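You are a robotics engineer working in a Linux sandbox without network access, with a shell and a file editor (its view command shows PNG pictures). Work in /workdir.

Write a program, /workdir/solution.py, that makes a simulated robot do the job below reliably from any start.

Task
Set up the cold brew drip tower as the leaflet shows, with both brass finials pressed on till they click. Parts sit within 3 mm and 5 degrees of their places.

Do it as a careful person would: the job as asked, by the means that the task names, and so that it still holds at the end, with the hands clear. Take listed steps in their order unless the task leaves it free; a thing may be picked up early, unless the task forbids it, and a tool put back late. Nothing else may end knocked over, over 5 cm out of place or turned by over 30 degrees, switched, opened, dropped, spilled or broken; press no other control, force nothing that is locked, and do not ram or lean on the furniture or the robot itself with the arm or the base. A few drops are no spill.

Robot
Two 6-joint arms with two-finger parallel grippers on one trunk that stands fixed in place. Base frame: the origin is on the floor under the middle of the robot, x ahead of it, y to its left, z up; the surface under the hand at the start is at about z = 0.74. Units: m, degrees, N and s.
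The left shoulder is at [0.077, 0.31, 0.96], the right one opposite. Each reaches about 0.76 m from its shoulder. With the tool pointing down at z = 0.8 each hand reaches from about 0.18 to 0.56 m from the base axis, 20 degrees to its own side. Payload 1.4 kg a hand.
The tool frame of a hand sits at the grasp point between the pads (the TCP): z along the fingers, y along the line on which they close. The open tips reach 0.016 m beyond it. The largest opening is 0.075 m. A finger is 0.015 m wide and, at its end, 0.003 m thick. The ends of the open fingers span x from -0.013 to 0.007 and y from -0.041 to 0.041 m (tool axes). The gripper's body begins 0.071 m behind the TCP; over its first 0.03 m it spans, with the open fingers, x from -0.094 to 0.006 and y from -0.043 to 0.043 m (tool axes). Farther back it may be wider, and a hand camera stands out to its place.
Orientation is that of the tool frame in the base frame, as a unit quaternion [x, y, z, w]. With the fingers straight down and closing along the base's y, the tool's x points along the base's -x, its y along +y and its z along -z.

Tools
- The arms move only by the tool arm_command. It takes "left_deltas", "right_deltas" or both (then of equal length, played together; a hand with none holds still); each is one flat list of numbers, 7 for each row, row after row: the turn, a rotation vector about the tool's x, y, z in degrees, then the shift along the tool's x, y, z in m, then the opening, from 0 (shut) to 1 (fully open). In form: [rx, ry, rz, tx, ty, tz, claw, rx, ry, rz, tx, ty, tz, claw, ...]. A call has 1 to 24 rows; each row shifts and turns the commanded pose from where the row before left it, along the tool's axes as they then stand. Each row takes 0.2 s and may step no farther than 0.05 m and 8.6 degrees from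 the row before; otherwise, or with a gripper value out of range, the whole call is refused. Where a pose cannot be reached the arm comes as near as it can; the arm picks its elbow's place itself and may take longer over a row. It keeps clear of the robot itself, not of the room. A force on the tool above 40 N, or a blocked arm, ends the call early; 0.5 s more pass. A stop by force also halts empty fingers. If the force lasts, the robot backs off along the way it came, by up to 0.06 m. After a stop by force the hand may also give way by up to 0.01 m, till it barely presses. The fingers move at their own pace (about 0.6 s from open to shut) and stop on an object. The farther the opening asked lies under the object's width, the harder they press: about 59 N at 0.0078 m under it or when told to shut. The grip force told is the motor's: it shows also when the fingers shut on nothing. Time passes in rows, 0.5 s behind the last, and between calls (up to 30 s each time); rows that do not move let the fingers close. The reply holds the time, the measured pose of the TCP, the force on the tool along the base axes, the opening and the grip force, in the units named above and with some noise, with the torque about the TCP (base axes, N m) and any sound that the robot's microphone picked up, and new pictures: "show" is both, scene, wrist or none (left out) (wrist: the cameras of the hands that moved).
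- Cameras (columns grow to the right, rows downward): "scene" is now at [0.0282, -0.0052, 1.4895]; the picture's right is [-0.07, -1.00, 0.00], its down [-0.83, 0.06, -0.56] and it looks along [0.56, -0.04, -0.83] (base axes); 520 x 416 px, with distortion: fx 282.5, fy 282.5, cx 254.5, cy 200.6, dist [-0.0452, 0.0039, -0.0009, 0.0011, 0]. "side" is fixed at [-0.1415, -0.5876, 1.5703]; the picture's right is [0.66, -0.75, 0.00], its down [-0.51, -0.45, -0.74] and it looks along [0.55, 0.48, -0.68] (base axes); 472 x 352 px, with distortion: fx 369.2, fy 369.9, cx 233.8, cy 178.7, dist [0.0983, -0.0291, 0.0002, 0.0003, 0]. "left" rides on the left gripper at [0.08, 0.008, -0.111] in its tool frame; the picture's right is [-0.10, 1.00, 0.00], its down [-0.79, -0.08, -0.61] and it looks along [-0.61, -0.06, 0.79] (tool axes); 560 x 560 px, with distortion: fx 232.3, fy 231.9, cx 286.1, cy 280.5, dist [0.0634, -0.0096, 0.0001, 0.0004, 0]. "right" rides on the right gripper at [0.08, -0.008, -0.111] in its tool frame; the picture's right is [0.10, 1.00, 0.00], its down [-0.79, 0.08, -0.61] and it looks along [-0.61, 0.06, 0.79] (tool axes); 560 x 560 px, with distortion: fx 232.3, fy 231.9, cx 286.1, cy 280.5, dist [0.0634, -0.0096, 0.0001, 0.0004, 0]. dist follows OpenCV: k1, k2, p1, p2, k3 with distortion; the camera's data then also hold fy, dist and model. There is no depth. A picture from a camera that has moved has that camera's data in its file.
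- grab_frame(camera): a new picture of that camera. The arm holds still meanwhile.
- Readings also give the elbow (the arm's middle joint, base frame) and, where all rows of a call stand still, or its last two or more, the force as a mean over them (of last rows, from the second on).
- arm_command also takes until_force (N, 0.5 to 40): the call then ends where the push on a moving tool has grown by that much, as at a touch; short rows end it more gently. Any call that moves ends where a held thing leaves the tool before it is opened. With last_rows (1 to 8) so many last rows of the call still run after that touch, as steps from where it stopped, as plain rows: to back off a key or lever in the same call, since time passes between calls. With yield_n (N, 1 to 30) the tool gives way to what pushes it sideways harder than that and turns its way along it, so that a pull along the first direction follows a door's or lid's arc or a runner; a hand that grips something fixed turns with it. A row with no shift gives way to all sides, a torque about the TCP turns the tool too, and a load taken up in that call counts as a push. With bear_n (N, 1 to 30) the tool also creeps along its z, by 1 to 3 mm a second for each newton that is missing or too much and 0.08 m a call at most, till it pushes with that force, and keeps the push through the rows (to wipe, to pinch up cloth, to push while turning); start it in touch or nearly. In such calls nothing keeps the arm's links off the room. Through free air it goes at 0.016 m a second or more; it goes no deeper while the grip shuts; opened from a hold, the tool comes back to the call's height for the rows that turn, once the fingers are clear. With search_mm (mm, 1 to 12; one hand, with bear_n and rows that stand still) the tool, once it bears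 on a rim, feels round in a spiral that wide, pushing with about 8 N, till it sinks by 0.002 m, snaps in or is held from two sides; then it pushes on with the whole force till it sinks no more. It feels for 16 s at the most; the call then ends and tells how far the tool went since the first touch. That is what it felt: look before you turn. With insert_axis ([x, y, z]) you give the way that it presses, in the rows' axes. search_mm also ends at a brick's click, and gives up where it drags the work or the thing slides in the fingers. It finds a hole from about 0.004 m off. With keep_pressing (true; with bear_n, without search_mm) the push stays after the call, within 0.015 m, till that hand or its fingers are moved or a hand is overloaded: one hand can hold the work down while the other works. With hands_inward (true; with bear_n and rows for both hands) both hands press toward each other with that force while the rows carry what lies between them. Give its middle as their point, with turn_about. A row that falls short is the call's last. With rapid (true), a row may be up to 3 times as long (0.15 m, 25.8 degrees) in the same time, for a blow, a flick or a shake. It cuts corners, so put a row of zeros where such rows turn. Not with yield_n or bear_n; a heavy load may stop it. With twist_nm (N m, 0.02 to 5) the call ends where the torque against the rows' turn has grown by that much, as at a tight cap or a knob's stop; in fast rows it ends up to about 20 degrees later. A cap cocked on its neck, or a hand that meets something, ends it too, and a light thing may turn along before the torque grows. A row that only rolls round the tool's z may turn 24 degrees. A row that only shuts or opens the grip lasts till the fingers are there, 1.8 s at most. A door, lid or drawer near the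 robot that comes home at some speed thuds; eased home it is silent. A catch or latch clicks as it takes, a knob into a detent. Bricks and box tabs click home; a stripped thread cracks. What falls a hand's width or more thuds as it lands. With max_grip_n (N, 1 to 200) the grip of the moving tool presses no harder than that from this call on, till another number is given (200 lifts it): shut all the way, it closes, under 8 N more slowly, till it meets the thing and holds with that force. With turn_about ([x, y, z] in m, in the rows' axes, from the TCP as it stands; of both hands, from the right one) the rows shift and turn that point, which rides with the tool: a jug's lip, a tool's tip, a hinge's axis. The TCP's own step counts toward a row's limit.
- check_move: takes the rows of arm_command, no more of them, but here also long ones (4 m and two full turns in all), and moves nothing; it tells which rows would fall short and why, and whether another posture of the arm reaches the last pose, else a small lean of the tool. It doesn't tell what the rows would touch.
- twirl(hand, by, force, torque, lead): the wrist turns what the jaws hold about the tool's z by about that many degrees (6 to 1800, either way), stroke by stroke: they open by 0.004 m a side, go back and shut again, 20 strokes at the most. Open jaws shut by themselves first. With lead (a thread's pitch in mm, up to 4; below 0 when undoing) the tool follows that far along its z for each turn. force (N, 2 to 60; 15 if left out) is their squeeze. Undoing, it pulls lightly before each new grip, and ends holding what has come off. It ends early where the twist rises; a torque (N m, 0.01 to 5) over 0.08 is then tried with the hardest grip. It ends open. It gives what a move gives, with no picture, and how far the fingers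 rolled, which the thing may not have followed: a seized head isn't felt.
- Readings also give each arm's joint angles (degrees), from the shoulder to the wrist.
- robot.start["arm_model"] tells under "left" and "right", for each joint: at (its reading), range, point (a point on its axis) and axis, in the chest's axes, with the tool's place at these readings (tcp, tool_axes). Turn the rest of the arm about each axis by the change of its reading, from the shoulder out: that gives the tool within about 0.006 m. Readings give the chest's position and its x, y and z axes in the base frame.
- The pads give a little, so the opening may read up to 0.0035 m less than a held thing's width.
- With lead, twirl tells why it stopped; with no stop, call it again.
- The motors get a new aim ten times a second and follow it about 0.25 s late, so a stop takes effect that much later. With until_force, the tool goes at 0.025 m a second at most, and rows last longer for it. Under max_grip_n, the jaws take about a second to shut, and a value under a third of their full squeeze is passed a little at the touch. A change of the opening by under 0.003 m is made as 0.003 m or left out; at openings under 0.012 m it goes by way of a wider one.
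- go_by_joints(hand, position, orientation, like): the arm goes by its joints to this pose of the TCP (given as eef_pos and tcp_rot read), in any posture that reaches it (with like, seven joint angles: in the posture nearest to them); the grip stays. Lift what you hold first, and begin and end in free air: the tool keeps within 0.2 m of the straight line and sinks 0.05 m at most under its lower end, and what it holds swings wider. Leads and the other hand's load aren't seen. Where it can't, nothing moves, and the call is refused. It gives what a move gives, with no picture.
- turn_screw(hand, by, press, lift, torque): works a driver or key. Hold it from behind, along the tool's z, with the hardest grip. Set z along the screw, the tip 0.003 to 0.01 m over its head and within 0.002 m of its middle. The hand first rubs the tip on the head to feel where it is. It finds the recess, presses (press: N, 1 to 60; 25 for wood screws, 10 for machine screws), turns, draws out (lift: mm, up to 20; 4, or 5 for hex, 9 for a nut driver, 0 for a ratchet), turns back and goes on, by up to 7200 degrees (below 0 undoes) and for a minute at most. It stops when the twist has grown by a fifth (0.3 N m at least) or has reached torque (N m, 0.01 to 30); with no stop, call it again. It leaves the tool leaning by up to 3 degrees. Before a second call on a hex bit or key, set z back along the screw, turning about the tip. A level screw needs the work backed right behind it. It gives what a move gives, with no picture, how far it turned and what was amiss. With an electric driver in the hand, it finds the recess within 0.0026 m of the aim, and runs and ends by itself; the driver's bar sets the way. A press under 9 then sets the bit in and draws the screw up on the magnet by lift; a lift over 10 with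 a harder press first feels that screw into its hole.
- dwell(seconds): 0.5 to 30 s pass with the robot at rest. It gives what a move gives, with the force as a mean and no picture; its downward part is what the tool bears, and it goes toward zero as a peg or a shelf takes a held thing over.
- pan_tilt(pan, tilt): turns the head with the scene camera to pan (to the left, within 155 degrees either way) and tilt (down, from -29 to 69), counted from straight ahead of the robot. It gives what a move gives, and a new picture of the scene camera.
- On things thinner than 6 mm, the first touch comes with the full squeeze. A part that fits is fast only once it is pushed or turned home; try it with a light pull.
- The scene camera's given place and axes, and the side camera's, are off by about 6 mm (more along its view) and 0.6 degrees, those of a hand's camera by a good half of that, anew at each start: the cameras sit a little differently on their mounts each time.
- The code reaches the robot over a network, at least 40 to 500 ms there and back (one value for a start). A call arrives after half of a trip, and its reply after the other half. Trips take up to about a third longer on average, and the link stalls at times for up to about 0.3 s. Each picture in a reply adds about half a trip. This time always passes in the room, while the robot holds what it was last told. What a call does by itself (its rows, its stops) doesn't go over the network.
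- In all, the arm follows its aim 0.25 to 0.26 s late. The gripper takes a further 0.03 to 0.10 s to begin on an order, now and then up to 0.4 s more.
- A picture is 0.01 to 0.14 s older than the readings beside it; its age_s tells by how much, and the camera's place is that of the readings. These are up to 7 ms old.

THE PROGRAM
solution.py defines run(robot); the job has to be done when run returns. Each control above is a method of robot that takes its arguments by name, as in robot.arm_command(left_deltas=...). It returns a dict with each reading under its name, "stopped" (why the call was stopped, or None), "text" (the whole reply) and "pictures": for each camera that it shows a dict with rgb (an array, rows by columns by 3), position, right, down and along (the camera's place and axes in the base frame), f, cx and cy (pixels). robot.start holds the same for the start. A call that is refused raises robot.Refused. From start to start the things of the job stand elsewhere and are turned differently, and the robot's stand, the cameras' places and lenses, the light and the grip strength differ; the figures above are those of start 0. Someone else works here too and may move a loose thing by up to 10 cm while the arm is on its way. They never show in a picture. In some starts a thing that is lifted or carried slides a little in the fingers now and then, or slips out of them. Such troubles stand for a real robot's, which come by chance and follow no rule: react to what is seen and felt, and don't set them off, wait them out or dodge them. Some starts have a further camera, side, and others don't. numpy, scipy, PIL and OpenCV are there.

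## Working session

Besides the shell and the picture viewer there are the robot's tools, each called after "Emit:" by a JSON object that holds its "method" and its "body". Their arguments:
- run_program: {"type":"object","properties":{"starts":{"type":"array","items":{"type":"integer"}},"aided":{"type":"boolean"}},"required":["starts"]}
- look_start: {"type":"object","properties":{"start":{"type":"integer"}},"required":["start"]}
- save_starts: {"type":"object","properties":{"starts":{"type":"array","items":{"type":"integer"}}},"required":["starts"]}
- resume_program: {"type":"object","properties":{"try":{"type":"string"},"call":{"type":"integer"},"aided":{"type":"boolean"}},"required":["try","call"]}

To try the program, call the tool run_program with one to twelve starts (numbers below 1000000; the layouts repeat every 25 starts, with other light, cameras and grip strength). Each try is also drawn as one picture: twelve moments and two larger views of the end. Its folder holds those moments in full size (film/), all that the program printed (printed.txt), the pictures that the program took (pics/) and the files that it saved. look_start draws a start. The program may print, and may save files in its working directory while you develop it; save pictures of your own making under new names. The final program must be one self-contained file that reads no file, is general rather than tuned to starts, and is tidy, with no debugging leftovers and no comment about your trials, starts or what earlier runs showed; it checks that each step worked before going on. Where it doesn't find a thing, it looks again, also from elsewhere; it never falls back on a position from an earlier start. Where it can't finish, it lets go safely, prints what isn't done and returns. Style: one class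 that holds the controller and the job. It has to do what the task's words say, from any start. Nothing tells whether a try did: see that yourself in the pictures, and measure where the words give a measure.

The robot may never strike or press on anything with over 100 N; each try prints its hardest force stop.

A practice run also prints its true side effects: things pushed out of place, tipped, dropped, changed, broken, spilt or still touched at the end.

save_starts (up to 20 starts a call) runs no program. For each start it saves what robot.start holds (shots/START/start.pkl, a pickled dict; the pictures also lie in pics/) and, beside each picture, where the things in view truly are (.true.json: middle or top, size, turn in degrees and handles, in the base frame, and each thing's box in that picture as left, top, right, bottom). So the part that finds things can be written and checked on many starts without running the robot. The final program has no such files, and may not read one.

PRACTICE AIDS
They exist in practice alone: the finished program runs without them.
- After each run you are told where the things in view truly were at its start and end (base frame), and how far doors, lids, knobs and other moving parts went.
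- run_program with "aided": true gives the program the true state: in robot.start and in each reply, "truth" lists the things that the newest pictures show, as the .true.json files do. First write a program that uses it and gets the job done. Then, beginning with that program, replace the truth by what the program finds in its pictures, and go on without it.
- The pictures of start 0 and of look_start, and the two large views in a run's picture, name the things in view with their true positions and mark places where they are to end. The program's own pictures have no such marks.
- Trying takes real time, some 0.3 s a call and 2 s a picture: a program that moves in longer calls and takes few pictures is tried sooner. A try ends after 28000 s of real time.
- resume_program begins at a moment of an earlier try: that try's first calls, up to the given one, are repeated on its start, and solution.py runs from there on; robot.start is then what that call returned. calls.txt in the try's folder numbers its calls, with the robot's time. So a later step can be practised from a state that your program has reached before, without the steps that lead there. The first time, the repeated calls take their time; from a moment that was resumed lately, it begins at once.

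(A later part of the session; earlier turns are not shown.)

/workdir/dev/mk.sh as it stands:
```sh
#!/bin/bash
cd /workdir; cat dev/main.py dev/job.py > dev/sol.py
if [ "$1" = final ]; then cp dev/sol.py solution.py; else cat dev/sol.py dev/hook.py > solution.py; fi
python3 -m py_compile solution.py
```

```bash
cd /workdir && sed -n 470,940p dev/job.py
```

```text
    def open_steps(self):
        """The steps that are not done, and whose seats are there."""
        return [step for step in STEPS if not self.placed(step) and all(self.placed(STEPS[k]) for k in step.on)]

    def loose_parts(self):
        return [part for part in self.parts if part.step is None and part.name in self.things and not self.holder(part)]

    def seat(self, step):
        """Where a part's foot belongs: on the pegs or in the opening of the parts below it, as they truly stand.
        An opening has play enough to aim halfway back toward the tower's axis."""
        base = self.things["base"]
        local = pose([0, step.y, step.z])
        tops = [apply(self.placed(STEPS[k]).local, [0, 0, step.z + step.depth - STEPS[k].z]) for k in step.on]
        if tops:
            local[:2, 3] = np.mean(tops, 0)[:2] * (1 if step.y or len(tops) == 2 else 0.5)
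        if len(tops) == 2:
            line = (tops[1] - tops[0]) * np.sign(STEPS[step.on[1]].y)
            local = local @ spun(np.arctan2(-line[0], line[1]))
        return node("seat", local, base, step=step, depth=step.depth, cost=0)

    def in_the_way(self, kind, place):
        """The loose parts that lie where a part of that kind is to go."""
        return [part for part in self.loose_parts()
                if distance_to(SHAPES[kind], apply(inv(world(place)) @ world(part), part.shape.skin)).min() < 0.002]

    def flat_spots(self, part):
        """Poses in which a part can be set down on free flat spots, away from the other parts, each with a cost.
        One that was found lying may be laid down again, turned another way."""
        base = world(self.things["base"])
        others = np.array([world(other)[:3, 3] for other in self.loose_parts() if other is not part] + [base[:3, 3]])
        floors = [self.surface(apply(base, [x, y, 0.03]), -UP, part)
                  for x, y in product(np.arange(-0.15, 0.14, 0.04), np.arange(-0.44, 0.45, 0.04))]
        floors = [floor for floor in floors if floor[2] < TABLE + 0.006]
        floors.sort(key=lambda floor: np.linalg.norm(floor - part.reviewed[:3, 3]) + np.linalg.norm(floor - base[:3, 3])
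                    - 4 * min(np.linalg.norm(others - floor, axis=1).min(), 0.13))
        upright, *lying = stances(part.kind)
        ways_down = [(upright, 0)] * (part.kind != "water chamber")
        if tilt_of(part.reviewed) > 10 * DEG:
            ways_down += product([T for T in lying if abs(T[2, 2]) < 0.2][-1:], range(-90, 91, 30))
        for stance, heading in ways_down:
            T = resting(part.kind, stance, np.zeros(3), heading * DEG)
            outline = apply(T, part.shape.skin[::2]) * [1, 1, 0]
            outline *= 1 + 0.015 / np.linalg.norm(outline, axis=1).clip(0.005)[:, None]
            footprint = 0.005 * UP + np.linspace(0, 1, 8)[:, None, None] * outline
            used = []
            for floor in floors:
                if len(used) < 6 and all(np.linalg.norm(floor - other) > 0.07 for other in used) \
                        and self.gaps(floor + footprint, part).min() > 0.003:
                    used.append(floor)
                    yield shifted(T, floor), len(used)

    def rests(self, part):
        """Places to set a part down on, from which a hand can take it on to its seat: a free one of its kind in
        the tray, unless it has balked at its seat, or flat spots."""
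        step = next((step for step in STEPS if step.kind == part.kind and not self.placed(step)))
        hand = self.holder(part)
        homes = [node("rest", place, self.things[tray], step=None, depth=step.depth,
                      cost=40 * bool(hand and self.arms[hand].misses >= 2))
                 for kind, tray, place in KIT if kind == part.kind]
        found = [home for home in homes if all(other is part for other in self.in_the_way(part.kind, home))
                 and np.linalg.norm((world(home) - part.reviewed)[:3, 2:]) > 0.01]
        seat = world(self.things["base"]) @ pose([0, step.y, step.z])
        usual = [grip for grip in grips(part.kind) if grip.point[2] == HANDLING[part.kind].heights[0]
                 and 15 * DEG < grip.pitch < 95 * DEG]
        onward = sorted(((grip.cost + self.ease(side, part, seat, grip.pose, step.depth)[1], side, grip.pose)
                         for side, grip in product(HANDS, usual)), key=itemgetter(0))
        for T, cost in self.flat_spots(part):
            least = HOPELESS
            for seating, side, grip in onward:
                if seating < least - 5:
                    least = min(least, seating + self.ease(side, part, T, grip, 0.05)[1])
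            if least < HOPELESS or hand:
                found += [node("rest", shifted(T, drop * MM * UP), step=None, depth=0, cost=cost + least + 2 * drop)
                          for drop in ((0, 8) if hand else (0,))]
        return sorted(found, key=lambda place: place.cost)

    def ease(self, hand, part, T, grip, rise):
        """The spin about its own axis at which a hand holds a part at T most at ease, and the cost of that. Once
        the part is in the hand, less room will do."""
        how, slack = HANDLING[part.kind], 4 * bool(self.holder(part))
        angles = (0, np.pi) if part.kind == "plate" else np.arctan2(T[2, 1], T[2, 0]) + np.arange(36) * 10 * DEG
        spins = np.array([spun(angle) for angle in angles])
        poses = T @ spins @ grip
        arm = posture(hand, poses)
        strain = (arm.twist / DEG / 25) ** 2 + (poses[:, 2, 1] / 0.15) ** 2
        best = None, HOPELESS
        for k in np.argsort(strain):
            if strain[k] >= best[1] or arm.room[k] < -10 * DEG or abs(poses[k, 2, 1]) > 0.55:
                continue
            way = [poses[k], waiting(part.kind, poses[k]), shifted(poses[k], rise * UP)]
            room = self.room(hand, way) / DEG
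            if room < 1.5 - slack / 3:
                continue
            near, close = [gaps.min() / MM for gaps in self.clearance(hand, way, how.gap, part)]
            if near < 3 - slack:
                continue
            shut, shutting = [self.clearance(hand, way[:1], opening, part)[1][0] / MM
                              for opening in (how.width, (how.width + how.gap) / 2)]
            close = min(close, shut)
            cost = strain[k] + (max(12 - room, 0) / 4) ** 2 + max(5 - room, 0) ** 2 + (max(22 - near, 0) / 6) ** 2 \
                + (max(12 - close, 0) / 5) ** 2 + 15 * (shutting < 0)
            if close > -1 - slack and cost < best[1]:
                best = spins[k], cost
        return best

    def choose(self, hand, part, grip, places):
        """The place that suits a grip best, with the part's spin there and the cost."""
        best = None
        for place in places:
            if best is None or place.cost < best.cost:
                spin, cost = self.ease(hand, part, world(place), grip, place.depth + HANDLING[part.kind].hover)
                if spin is not None and (best is None or cost + place.cost < best.cost):
                    best = SimpleNamespace(place=place, spin=spin, cost=cost + place.cost)
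        return best

    def passage(self, hand, part, grip, start, goal):
        """The spare clearance on the way with a part from start to a chosen place, and on the way back."""
        how, there = HANDLING[part.kind], world(goal.place) @ goal.spin @ grip
        over = shifted(there, (goal.place.depth + how.hover) * UP)
        return min(self.route(hand, start, over, how.width, part, inv(grip))[1],
                   self.route(hand, waiting(part.kind, there), parking(hand), how.gap, part)[1])

    def best_plan(self, parts, places):
        """The best part, hand and grip to get to one of the places, if there is any. The plan that is cheapest so
        far is always the next to be checked further; a grip that has failed more than once costs more."""
        def taking(plan):
            plan.spin, cost = self.ease(plan.hand, plan.part, world(plan.part), plan.grip.pose, 0.05)
            return None if plan.spin is None else cost

        def putting(plan):
            plan.goal = self.choose(plan.hand, plan.part, plan.grip.pose, places)
            return plan.goal and plan.goal.cost - places[0].cost

        def carrying(plan):
            hand, part, how = plan.hand, plan.part, HANDLING[plan.part.kind]
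            grip = world(part) @ plan.spin @ plan.grip.pose
            spare = self.route(hand, parking(hand), self.above(hand, part.kind, grip), how.gap)[1]
            if spare > TIGHTEST:
                spare = min(spare, self.passage(hand, part, plan.grip.pose, shifted(grip, how.rise * UP), plan.goal))
            return (max(-spare / MM, 0) / 3) ** 2 if spare > TIGHTEST else None

        queue, checks, routes = [], (taking, putting, carrying), 0
        for part, hand in product(parts if places else (), HANDS):
            aside = apply(inv(world(self.things["base"])), world(part)[:3, 3])[1]
            nearer = (max(world(other)[0, 3] for other in parts) - world(part)[0, 3]) * (part.kind == "plate")
            for grip in grips(part.kind):
                stale = sum(np.exp(-((grip.pitch - pitch) / (8 * DEG)) ** 2) for used, pitch in self.tried[1:]
                            if used == hand)
                cost = grip.cost + 5 * (aside * side_of(hand) < -0.08) + 30 * nearer + 8 * stale
                heappush(queue, (cost, len(queue), 0, SimpleNamespace(part=part, hand=hand, grip=grip)))
        while queue:
            cost, number, passed, plan = heappop(queue)
            if passed == len(checks):
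                plan.cost = cost
                return plan
            routes += checks[passed] is carrying
            more = checks[passed](plan) if routes <= 24 else None
            if more is not None:
                heappush(queue, (cost + more, number, passed + 1, plan))
        return None

    def plan(self, step):
        """What to take next for a step: a part for it, or else one that has to be laid better or moved away."""
        seat, loose = self.seat(step), self.loose_parts()
        wanted = self.in_the_way(step.kind, seat) or [part for part in loose if part.kind == step.kind]
        if not wanted:
            raise RuntimeError(f"there is no {step.kind}")

        direct = [part for part in wanted if part.kind == step.kind], [seat]
        plan = self.best_plan(*direct)
        moves = [] if plan else [direct] + [([part], self.rests(part)) for part in wanted]
        for move in moves[1:]:
            plan = plan or self.best_plan(*move)
        loose.sort(key=lambda other: min(np.linalg.norm((world(other) - world(part))[:3, 3]) for part in wanted))
        neighbours = [part for part in loose if part not in wanted][:4]
        for others in [[other] for other in neighbours] + [neighbours]:
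            if plan is None:
                known = self.things
                self.things = {name: thing for name, thing in known.items() if thing not in others}
                helps = any(self.best_plan(*move) for move in moves)
                self.things = known
                for other in others if helps else ():
                    plan = plan or self.best_plan([other], self.rests(other))
        if plan is None:
            for part in wanted:
                self.lose(part)
            raise RuntimeError(f"no hand can bring the {step.kind} to its place")
        return plan

    # ------------------------------------------------------------ the job

    def grip_leeway(self, hand, slide, deep, swing, sink=0):
        """How the held part may shift in the fingers: across and along the camera's sight (mm), about their
        closing line (degrees), and straight down (mm)."""
        arm = self.arms[hand]
        sight = (apply(arm.held.local, arm.held.shape.centre) - arm.camera.local[:3, 3]) * [1, 0, 1]
        sight /= np.linalg.norm(sight)
        in_tool = np.diag([0, 0, 0, 0.5 * DEG, swing * DEG, 0.5 * DEG])
        in_tool[:3, :3] = np.c_[slide * np.cross([0, 1, 0], sight), [0, 0.4, 0], deep * sight] * MM
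        if arm.held.kind == "plate":
            in_tool += np.diag([0, 0.5 * MM, 0, 1.5 * DEG, 0, 1.5 * DEG])
        down = np.r_[self.tool(hand)[2, :3] * [1, 0, 1] * sink * MM, 0, 0, 0]
        return adjoint(inv(arm.held.local)) @ np.linalg.cholesky(in_tool @ in_tool.T + np.outer(down, down))

    def slipped(self, hand):
        """Whether the fingers no longer stand at the width of the part that they took."""
        part = self.arms[hand].held
        return part is not None and abs(self.opening(hand) + 0.001 - HANDLING[part.kind].width) > 0.006

    def watch(self, hand, aloft=True, **options):
        """Looks with a hand that holds a part, and follows the part if it has slid in the fingers. A slide
        along its own length hardly spoils the match, so that is always looked for while all of it is in sight."""
        part = self.arms[hand].held
        if self.slipped(hand):
            raise RuntimeError(f"the {part.kind} has slipped")
        seen = self.look(hand, **options)
        for leeway, share, gain in (((1, 0.3, 1, 10), 2 if aloft else 0.85, 0.06), ((6, 4, 10), 0.8, 0.1),
                                    ((12, 8, 25), 0.7, 0.14)):
            if seen.match[part.name] < share * part.match:
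                kept = part.local
                found = locate([seen.view], [part], part, self.grip_leeway(hand, *leeway), list(self.things.values()))
                if found.mean > seen.match[part.name] + gain + 2 / max(found.count[part.name], 1):
                    part.home = part.local
                    seen = self.look(hand, **options)
                else:
                    part.local = kept
        part.match = max(seen.match[part.name], 0.6)
        return seen

    def take(self, plan):
        """Comes to a part in stages, making sure at each that it is still there, grips it and lifts it."""
        hand, part, how = plan.hand, plan.part, HANDLING[plan.part.kind]
        arm = self.arms[hand]
        self.tried.append((hand, plan.grip.pitch))
        part.local, part.home, part.doubt = part.local @ plan.spin, None, adjoint(inv(plan.spin)) @ part.doubt

        def grip():
            return world(part) @ plan.grip.pose

        arm.claw = min(how.gap / 0.075, 1.0)
        self.make_way_for(hand)
        self.travel(hand, self.above(hand, part.kind, grip()))
        self.check(self.look(hand), part)
        self.travel(hand, waiting(part.kind, grip()))
        self.check(self.look(hand, unsure=part), part)
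        near = between(grip(), waiting(part.kind, grip()), 0.5 if part.kind == "plate" else 0.25)
        self.move(hand, [near], 0.015, settle=True)
        self.check(self.look(hand), part)
        for _ in range(3):
            self.move(hand, [grip()], 0.004)
            if np.linalg.norm((grip() - self.tool(hand))[:3, 3]) < 0.002:
                break
        if np.linalg.norm((grip() - self.tool(hand))[:3, 3]) > 0.004:
            raise RuntimeError(f"the hand does not get to the {part.kind}")
        self.set_fingers(hand, 0, max_grip_n=200)
        attach(part, arm.tool)
        arm.held, arm.misses = part, 0
        if abs(self.opening(hand) + 0.001 - how.width) > 0.003:
            self.let_go(hand)
            self.lose(part)
            raise RuntimeError(f"the {part.kind} is not between the fingers")
        if part.kind != "plate":
            part.local[1, 3] -= apply(part.local, plan.grip.point)[1]
        part.home, part.match, part.doubt = part.local, 0.7, self.grip_leeway(hand, 2, 0.7, 1.5)
        self.move(hand, [shifted(self.tool(hand), how.rise * UP)], 0.008)
        self.watch(hand, settled=False)
        part.home, part.doubt = part.local, self.grip_leeway(hand, 1, 0.15, 1)

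    def put(self, hand, place, spin):
        """Lines the held part up over its place by sight, lowers it, and lets go once it is seen to be down."""
        arm = self.arms[hand]
        part, how, depth = arm.held, HANDLING[arm.held.kind], place.depth
        pressed = part.kind == "finial" and place.step is not None
        tower = [thing for thing in self.things.values() if "base" in lineage(thing)]

        def over(height):
            return shifted(world(place) @ spin, height * UP) @ inv(part.local)

        def offset(**options):
            """How far the part is to the side of its place, and how high over it."""
            seen = self.watch(hand, **options)
            if place.step and not (seen.good and self.shows(seen, part) and mean_match(seen, tower) > 0.35):
                raise RuntimeError(f"the {part.kind} is not seen over its seat")
            off = (world(part) - world(place))[:3, 3]
            return np.hypot(*off[:2]), off[2]

        def eased(height, share):
            """The pose at a height that makes good only a share of the sideways error, lest it overshoots."""
            goal = over(height)
            T = between(self.tool(hand), goal, share)
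            return shifted(T, ((goal @ part.local)[2, 3] - (T @ part.local)[2, 3]) * UP)

        def line_up():
            part.doubt = self.grip_leeway(hand, 1, 0.15, 1)
            for share in (1.0, 0.7, 0.7, 0.7):
                if place.step:
                    place.local = self.seat(place.step).local
                self.move(hand, [eased(depth + 0.005, share)], 0.008, settle=True)
                aside, height = offset()
                if aside < (0.0008 if depth else 0.004) and askew(world(part), world(place)) < 1.2 * DEG:
                    break
            return height

        def lower(height):
            """Goes down in short steps; returns whether the part got to its place."""
            floor, lag = 0.0025 * pressed, 0.0
            part.home, part.doubt = part.local, self.grip_leeway(hand, 0.5, 0.15, 0.3)
            while height > floor + 0.002 and lag < 0.004:
                goal = max(min(height, depth + 0.002) - 0.006 + np.clip(lag, 0, 0.003), floor + 0.0008)
                self.move(hand, [eased(goal, 0.5)], 0.003, until_force=15)
                aside, height = offset(aloft=False, settled=False)
                lag = max(0.6 * lag + height - goal, 0) + 0.0005 * (goal < floor + 0.001)
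                if aside > 0.004:
                    break
            return height < floor + 0.0035

        arm.misses += 1
        lowest = over(how.hover + depth)
        self.travel(hand, self.raised(hand, lowest, lowest[2, 3] - TABLE + 0.02))
        self.check(self.watch(hand))
        sunk = depth + 0.005 - (world(part) - world(place))[2, 3]
        if sunk > 0:
            self.move(hand, [shifted(self.tool(hand), sunk * UP)], 0.008)
        if place.step and (self.room(hand, [over(0), over(depth)]) < 0
                           or min(self.clearance(hand, [over(0)], how.width, part)) < -0.002):
            raise RuntimeError(f"the {part.kind} has slid too far in the fingers")
        for _ in range(4):
            if lower(line_up()) or not depth:
                break
            self.move(hand, [eased(depth + 0.008, 0.5)], 0.004)
            offset(settled=False)
        else:
            raise RuntimeError(f"the {part.kind} does not go down onto its place")
        if pressed and not any(self.press(hand, part, world(place)) for _ in range(3)):
            raise RuntimeError("the finial does not click")
        self.let_go(hand)
        self.settle(part, place)
        self.move(hand, [waiting(part.kind, self.tool(hand))], 0.01)
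        self.check(self.look(hand, settled=False), part)

    def settle(self, part, place):
        """Notes that a part now stands at a place."""
        step = place.step
        local = pose([0, step.y, step.z]) if step else place.local
        part.parent, part.step, part.local, part.home = place.parent, step, local, local if place.depth else None
        part.doubt = spread(HANDLING[part.kind].play, 0.15, 0.15, 0.3) if place.depth else spread(2, 2, 2, 0.3)

    def press(self, hand, part, seat):
        """Pushes a held finial straight down, harder step by step, and returns whether it snapped. The arm is
        soft, so each joint is aimed ahead by what it will give; the camera keeps the pillar from being pushed
        aside."""
        arm = self.arms[hand]
        swaying = [other.name for other in self.parts if other.step and other.step.z > 0.14]
        gap = seat[:3, 3] - world(part)[:3, 3]
        true, aim, last = shifted(self.tool(hand), gap), self.reading(hand), arm.last
        rest, drift = shifted(aim, gap), np.zeros(3)

        def push(force):
            nonlocal aim
            goal = leaning(hand, true, -force * UP) @ inv(true) @ shifted(rest, -drift)
            path = [between(aim, goal, share) for share in (0, 0.25, 0.5, 0.75, 1, 1, 1)]
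            aim = goal
            return self.command(hand, [self.row(hand, a, b) for a, b in zip(path, path[1:])])

        def snapped():
            return "snap" in self.heard or "click" in self.heard

        self.heard = ""
        for force in range(6, 35, 4):
            if push(force):
                aim = self.reading(hand)
                break
            if snapped():
                break
            arm.tool.local = true
            self.look(hand, settled=False, ignore=swaying, leeway=spread(1.5, 0.7, 0.8, 0.8))
            aside = np.r_[(world(part) - seat)[:2, 3], 0]
            if np.linalg.norm(aside) > 0.006:
                break
            drift += 0.6 * aside
        drift /= 2
        push(force / 2)
        drift[:] = 0
        arm.last = last
        push(0)
        if not snapped():
            self.watch(hand, aloft=False, settled=False)
        return snapped()

    def destination(self, hand, step):
        """Where the held part can go: to the step's seat, or else to a rest from which it can be taken better."""
        arm, seat = self.arms[hand], self.seat(step)
        part, grip = arm.held, inv(arm.held.local)
        seated = part.kind == step.kind and arm.misses < 2 and not self.in_the_way(step.kind, seat)
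        for places in [[seat]] * seated + [None]:
            places = places or self.rests(part)
            while goal := self.choose(hand, part, grip, places):
                if self.passage(hand, part, grip, self.tool(hand), goal) > TIGHTEST:
                    return goal
                places = [place for place in places if place is not goal.place]
        raise RuntimeError(f"there is no place to set the {part.kind} down")

    def advance(self, step):
        """Moves one part, to the step's seat if it can."""
        if not any(arm.held for arm in self.arms.values()):
            self.take(self.plan(step))
        hand = next(hand for hand in HANDS if self.arms[hand].held)
        goal = self.destination(hand, step)
        self.make_way_for(hand)
        self.put(hand, goal.place, goal.spin)
        if goal.place.step:
            self.tried = []

    def set_down(self, hand):
        """Lowers what a hand still has hold of onto whatever is below it, and opens the fingers."""
        part = self.arms[hand].held
        if part and self.opening(hand) > 0.003:
            floor = self.surface(world(part)[:3, 3], -UP, part)
            height = apply(world(part), part.shape.skin)[:, 2].min() - floor[2]
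            self.move(hand, [shifted(self.tool(hand), -height * UP)], 0.005, until_force=15)
        if part:
            self.let_go(hand)
            self.lose(part)

    def withdraw(self, hand):
        """After trouble: parts with what has slipped, lifts the hand straight up, and looks where it has got to."""
        arm = self.arms[hand]
        if self.slipped(hand):
            self.set_down(hand)
        if not arm.parked:
            T = self.tool(hand)
            self.move(hand, [self.raised(hand, T, max(T[2, 3] - TABLE + 0.04, 0.18))], 0.01)
            if arm.held:
                self.look(hand, search=True, settled=False)

    def give_up(self):
        """Says what is not done, lets go and moves the hands clear, as far as each of that can be done."""
        print("Not done:", ", ".join(step.kind for step in STEPS if not self.placed(step)))
        for action, hand in product((self.set_down, self.withdraw, self.park), HANDS):
            try:
                action(hand)
            except Exception as trouble:
                print("Trouble:", trouble)

    def build(self):
        """Works through the steps; the head looks the table over before each of them and after the last."""
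        troubles = 0
        for _ in range(4 * len(STEPS)):
            try:
                for hand in HANDS if troubles else ():
                    self.withdraw(hand)
                if not self.things:
                    self.survey()
                self.review()
                if not self.open_steps():
                    return
                self.advance(self.open_steps()[0])
                troubles = 0
            except Exception as trouble:
                print("Trouble:", trouble)
                troubles += 1
                if troubles > 6:
                    break
        self.give_up()


def run(robot):
    DripTower(robot).build()
```

```bash
cd /workdir && cat dev/hook.py | head -120; rm -f dev/resume.txt; dev/mk.sh; tail -5 solution.py; awk 'length>120' dev/sol.py | wc -l; cat dev/sumry.py; cat dev/offs.py
```

```text
# ---- dev logging (not part of the final program)
import pickle, time, traceback, copy, os
KINDS = {'drip tower base':'base','long pillar':'long pillar','short pillar':'short pillar','holder plate':'plate','small carafe':'carafe','grounds chamber':'grounds chamber','stem filter':'filter','water chamber':'water chamber','chamber lid':'lid','brass finial':'finial','tower glass tray':'glass tray','tower frame tray':'frame tray'}
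LOG = []
_print = print
def print(*a, **k):
    _print(*a, **k)
    if a and a[0] == 'Trouble:' and type(a[1]) is not RuntimeError: _print('BUG', traceback.format_exc()[-700:])
def r1(v, k=1): return ' '.join(f'{x:.{k}f}' for x in np.ravel(v))
class Spy:
    def __init__(s, robot):
        s.r = robot; s.start = robot.start; s.Refused = robot.Refused; s.n = 0; s.truth = robot.start.get('truth'); s.pic = None; s.clock = 0
    def __getattr__(s, name):
        def call(**kw):
            rep = getattr(s.r, name)(**kw); s.n += 1
            if rep.get('pictures'): s.truth = rep.get('truth'); s.pic = list(rep['pictures'].values())[0]
            s.clock = rep.get('clock', s.clock)
            LOG.append(dict(type='call', n=s.n, name=name, kw=kw, rep={k: v for k, v in rep.items()}))
            if name == 'arm_command':
                h = 'left' if 'left_deltas' in kw else 'right'
                extra = [l for l in rep['text'].split('\n') if not l.startswith(('left_', 'right_', 'clock', 'chest', 'head', 'left joints', 'right joints'))]
                opts = {k: v for k, v in kw.items() if 'deltas' not in k and k != 'insert_axis'}
                if extra or opts or rep['stopped'] or h + '_mean force' in rep:
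                    print(f'  #{s.n} t{s.clock} {h} {opts} F {rep[h+"_force"]} open {rep[h+"_opening"]*1000:.1f} grip {rep[h+"_grip_force"]} stop {str(rep["stopped"])[:90]}', [e for e in extra if not e.startswith('stopped')])
            return rep
        return call
def true_foot(t):
    return np.array(t['centre'])
def snapshot(job):
    return {k: (t.parent.name if t.parent else None, t.local.copy()) for k, t in list(job.things.items()) + [(h, a.tool) for h, a in job.arms.items()] + [(h + ' camera', a.camera) for h, a in job.arms.items()]}
def wrap(name, fn):
    orig = getattr(DripTower, name)
    setattr(DripTower, name, lambda self, *a, **k: fn(orig, self, *a, **k))
def _look(orig, self, hand, *a, **k):
    before = snapshot(self); T0 = self.tool(hand).copy(); t0 = time.process_time()
    res = orig(self, hand, *a, **k)
    spy = self.robot; part = getattr(self, '_part', None); s = ''
    if part is not None:
        s = f'{part.name} m {res.match.get(part.name,0):.2f}/{res.count.get(part.name,0)}'
        if part is self.arms[hand].held and part.name in before:
            d = part.local @ inv(before[part.name][1]); s += f' slid {r1(d[:3,3]/MM)} {r1(log6(d)[3:]/DEG)}'
        base = world(self.things['base']); T = inv(base) @ world(part)
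        if abs(T[1, 3]) < 0.09 and part.name in self.things:
            s += f' at {r1(T[:3,3]/MM)} tilt {r1(T[:2,2]/DEG)}' + (f' yaw {heading_of(T)/DEG:.1f}' if part.kind == 'plate' else '')
            tr = [t for t in spy.truth or [] if KINDS.get(t['name']) == part.kind]; tb = [t for t in spy.truth or [] if t['name'] == 'drip tower base']
            if tr and tb:
                c = apply(world(part), part.shape.centre); t = min(tr, key=lambda t: np.linalg.norm(t['centre'] - c))
                v = (np.array(t['centre']) - tb[0]['centre']) @ base[:3, :3]
                s += f' | true mid {r1(v[:2]/MM,0)} foot {(t["foot_top_z"][0]-TABLE)/MM:.0f} tilt {t["tilt"]}'
    print(f' #{spy.n} look {hand[0]} scene {res.scene:.2f} dhand {r1((self.tool(hand)[:3,3]-T0[:3,3])/MM)} {s} cpu {time.process_time()-t0:.1f}')
    LOG.append(dict(type='look', n=spy.n, hand=hand, before=before, after=snapshot(self), truth=spy.truth, opening=self.opening(hand), reading=self.reading(hand), match=res.match, count=res.count, part=part and part.name))
    return res
def _plan(orig, self, *a, **k):
    t0 = time.process_time(); p = orig(self, *a, **k); self._part = p.part
    az = lambda T: np.arctan2(-T[0, 1], T[1, 1]) / DEG
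    print(f'PLAN #{self.robot.n} t{self.robot.clock} {p.part.name} {p.hand} pitch {p.grip.pitch/DEG:.0f} at {r1(p.grip.point/MM,0)} az {az(world(p.part)@p.spin@p.grip.pose):.0f}->{az(world(p.goal.place)@p.goal.spin@p.grip.pose):.0f} to {p.goal.place.name} cost {p.cost:.1f} cpu {time.process_time()-t0:.1f}')
    return p
def _review(orig, self):
    self.head.responses.clear()
    pickle.dump({k: v for k, v in self.__dict__.items() if k not in ('robot', 'state')}, open(f'state{self.robot.n}.pkl', 'wb'))
    self._base0 = np.r_[[t for t in self.robot.start['truth'] if t['name'] == 'drip tower base'][0]['centre'][:2], TABLE] if self.robot.start.get('truth') else 0
    print(f'REVIEW #{self.robot.n} lost {[p.name for p in self.lost]}')
    return orig(self)
def _gone(orig, self, now, *a):
    r = orig(self, now, *a)
    LOG.append(dict(type='head', n=self.robot.n, snap=snapshot(self), camera=now.camera.local.copy(), truth=self.robot.truth))
    if r: print(f'GONE #{self.robot.n}', [t.name for t in r])
    return r
def _admit(orig, self, part, found):
    orig(self, part, found); T = world(part); c = apply(T, part.shape.centre)
    tr = [t for t in self.robot.truth or [] if KINDS.get(t['name']) == part.kind]
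    t = min(tr, key=lambda t: np.linalg.norm(t['centre'] - c)) if tr else None
    print(f'FOUND #{self.robot.n} {part.name} at {r1(c/MM,0)} tilt {tilt_of(T)/DEG:.0f} top toward {np.arctan2(T[1,2],T[0,2])/DEG:.0f} worth {found.worth:.2f} seated {part.step is not None} | true {t and (t["centre"], t["tilt"], t["yaw"])} rel', t and r1((c - world(self.things['base'])[:3, 3] - t['centre'] + self._base0) / MM, 0))
def _put(orig, self, hand, place, spin):
    if place.step is None: print(f'REST #{self.robot.n} {r1(world(place)[:3,3]/MM,0)} tilt {tilt_of(world(place))/DEG:.0f} cost {place.cost}')
    part = self.arms[hand].held
    for item in list(SABOTAGE):
        if item['kind'] == part.kind:
            SABOTAGE.remove(item); T = self.tool(hand)
            goal = shifted(T, np.array(item['by']) * MM) @ pose(R=turn(np.array(item.get('turn', (0, 0, 0))) * DEG))
            self.move(hand, [shifted(T, max(item['by'][2], 0) * MM * UP), goal], 0.02); self.set_fingers(hand, 0.075); self.robot.dwell(seconds=item.get('wait', 1)); self.move(hand, [shifted(self.tool(hand), item.get('up', 0.04) * UP)], 0.02); self.set_fingers(hand, 0, max_grip_n=200)
            print(f'DROPPED #{self.robot.n}', item); raise RuntimeError('test drop')
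    return orig(self, hand, place, spin)
_search = search
def search(*a):
    t0 = time.process_time(); R = _search(*a); r = max(R, key=lambda r: r.worth, default=SimpleNamespace(worth=0, mean=0)); print(f'  search {len(a[2])} candidates worth {r.worth:.2f} mean {r.mean:.2f} cpu {time.process_time()-t0:.0f}', r1(r.local[:3, 3] / MM, 0) if r.worth else ''); return R
for _n in ('look', 'plan', 'review', 'gone', 'admit', 'put'): wrap(_n, globals()['_' + _n])
SABOTAGE = []
_run = run
def run(robot):
    spy = Spy(robot); LOG.append(dict(type='start', rep=robot.start))
    if os.path.exists('/workdir/dev/sabotage.py'):
        env = dict(start=robot.start); exec(open('/workdir/dev/sabotage.py').read(), env); SABOTAGE[:] = env['items']
    try:
        if robot.start.get('clock', 1) > 0.5:
            path, n = open('/workdir/dev/resume.txt').read().split(); spy.n = int(n)
            job = DripTower.__new__(DripTower); job.__dict__.update(pickle.load(open(f'/workdir/runs/{path}/state{n}.pkl', 'rb')))
            job.robot = spy; job.state = spy.dwell(seconds=0.5)
            for t in list(job.things.values()) + job.parts: t.shape = SHAPES[t.kind]
            for t in job.parts: t.step = t.step and STEPS[STEPS.index(t.step)]
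            job.build()
        else:
            _run(spy)
        print('END')
    except Exception as e:
        print('CRASH', traceback.format_exc()[-900:])
        spy.dwell(seconds=2); spy.grab_frame(camera='scene')
    finally:
        pickle.dump(LOG, open('log.pkl', 'wb'))
        print('cpu', round(time.process_time()), 'calls', spy.n); print(' ' * 2500)
        print('CRASH', traceback.format_exc()[-900:])
        spy.dwell(seconds=2); spy.grab_frame(camera='scene')
    finally:
        pickle.dump(LOG, open('log.pkl', 'wb'))
        print('cpu', round(time.process_time()), 'calls', spy.n); print(' ' * 2500)
3
import sys; sys.path.insert(0,'/workdir/dev')
from lg import *
def events(L):
    prev=None; out=[]
    for l in L:
        if l['type']=='look' and l['part'] in l['after'] and l['after'][l['part']][0] in HANDS:
            p=l['part']; T=l['after'][p][1]
            if prev and prev[0]==p:
                d=T@inv(prev[1]); e=log6(d)
                if np.linalg.norm(e[:3])>0.002 or np.linalg.norm(e[3:])>2*DEG: out.append(f"#{l['n']} {p} slid {e[:3]/MM} {e[3:]/DEG}")
            prev=p,T
        elif l['type']=='look': prev=None
    return out
for run in [r.split('/')[-1] for a in sys.argv[1:] for r in sorted(glob.glob(f'/workdir/runs/{a}*'))]:
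    txt=[l for l in open(f'/workdir/runs/{run}/printed.txt').read().split('\n') if l.strip()]
    plans=[(i,l.split()) for i,l in enumerate(txt) if l.startswith('PLAN')]; s=''
    for (i,w),(j,_) in zip(plans,plans[1:]+[(len(txt),0)]):
        h='L' if 'left' in w else 'R'; s+=f" {w[3][:2]}{h}{w[w.index('pitch')+1]}:{sum(' look ' in l for l in txt[i:j])}"
    print(run,s,'snaps',sum('snap' in l for l in txt))
    last=''
    for l in txt:
        if l.startswith('  #') or l.startswith(' #'): last=l.split()[0]
        if l.startswith('  search') or not l.startswith((' ','PLAN','REVIEW','END','cpu')): print('    ',last if l.startswith('Tr') else '',l[:200])
        elif 'out of reach' in l: print('    ',l[:30],l[l.index('out of reach'):][:140])
    try:
        for e in events(load(run))[:8]: print('     ',e)
    except FileNotFoundError: print('     no log')
import sys; sys.path.insert(0,'/workdir/dev')
from lg import *
rows={}
for run in [r.split('/')[-1] for a in sys.argv[1:] for r in sorted(glob.glob(f'/workdir/runs/{a}*'))]:
    L=load(run); l=[l for l in L if l['type']=='look'][-1]; N=scene(l['after']); s=run+' '
    tr=[l for l in L if l['type']=='head'][-1]['truth']
    for k,n in sorted(N.items(),key=lambda kv:kv[1].local[2,3]):
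        if n.parent is N['base']:
            y=n.local[1,3]; d=(n.local[:2,3]-[0,round(y/0.075)*0.075])/MM
            key=kind_of(k)+'%d'%round(n.local[2,3]*100); rows.setdefault(key,[]).append(d); s+=f' {k[:3]} {np.hypot(*d):.1f}'
    print(s)
for k,v in rows.items():
    v=np.array(v); print(k,len(v),'mean',v.mean(0),'sd',v.std(0),'max %.1f'%np.hypot(*v.T).max())
```

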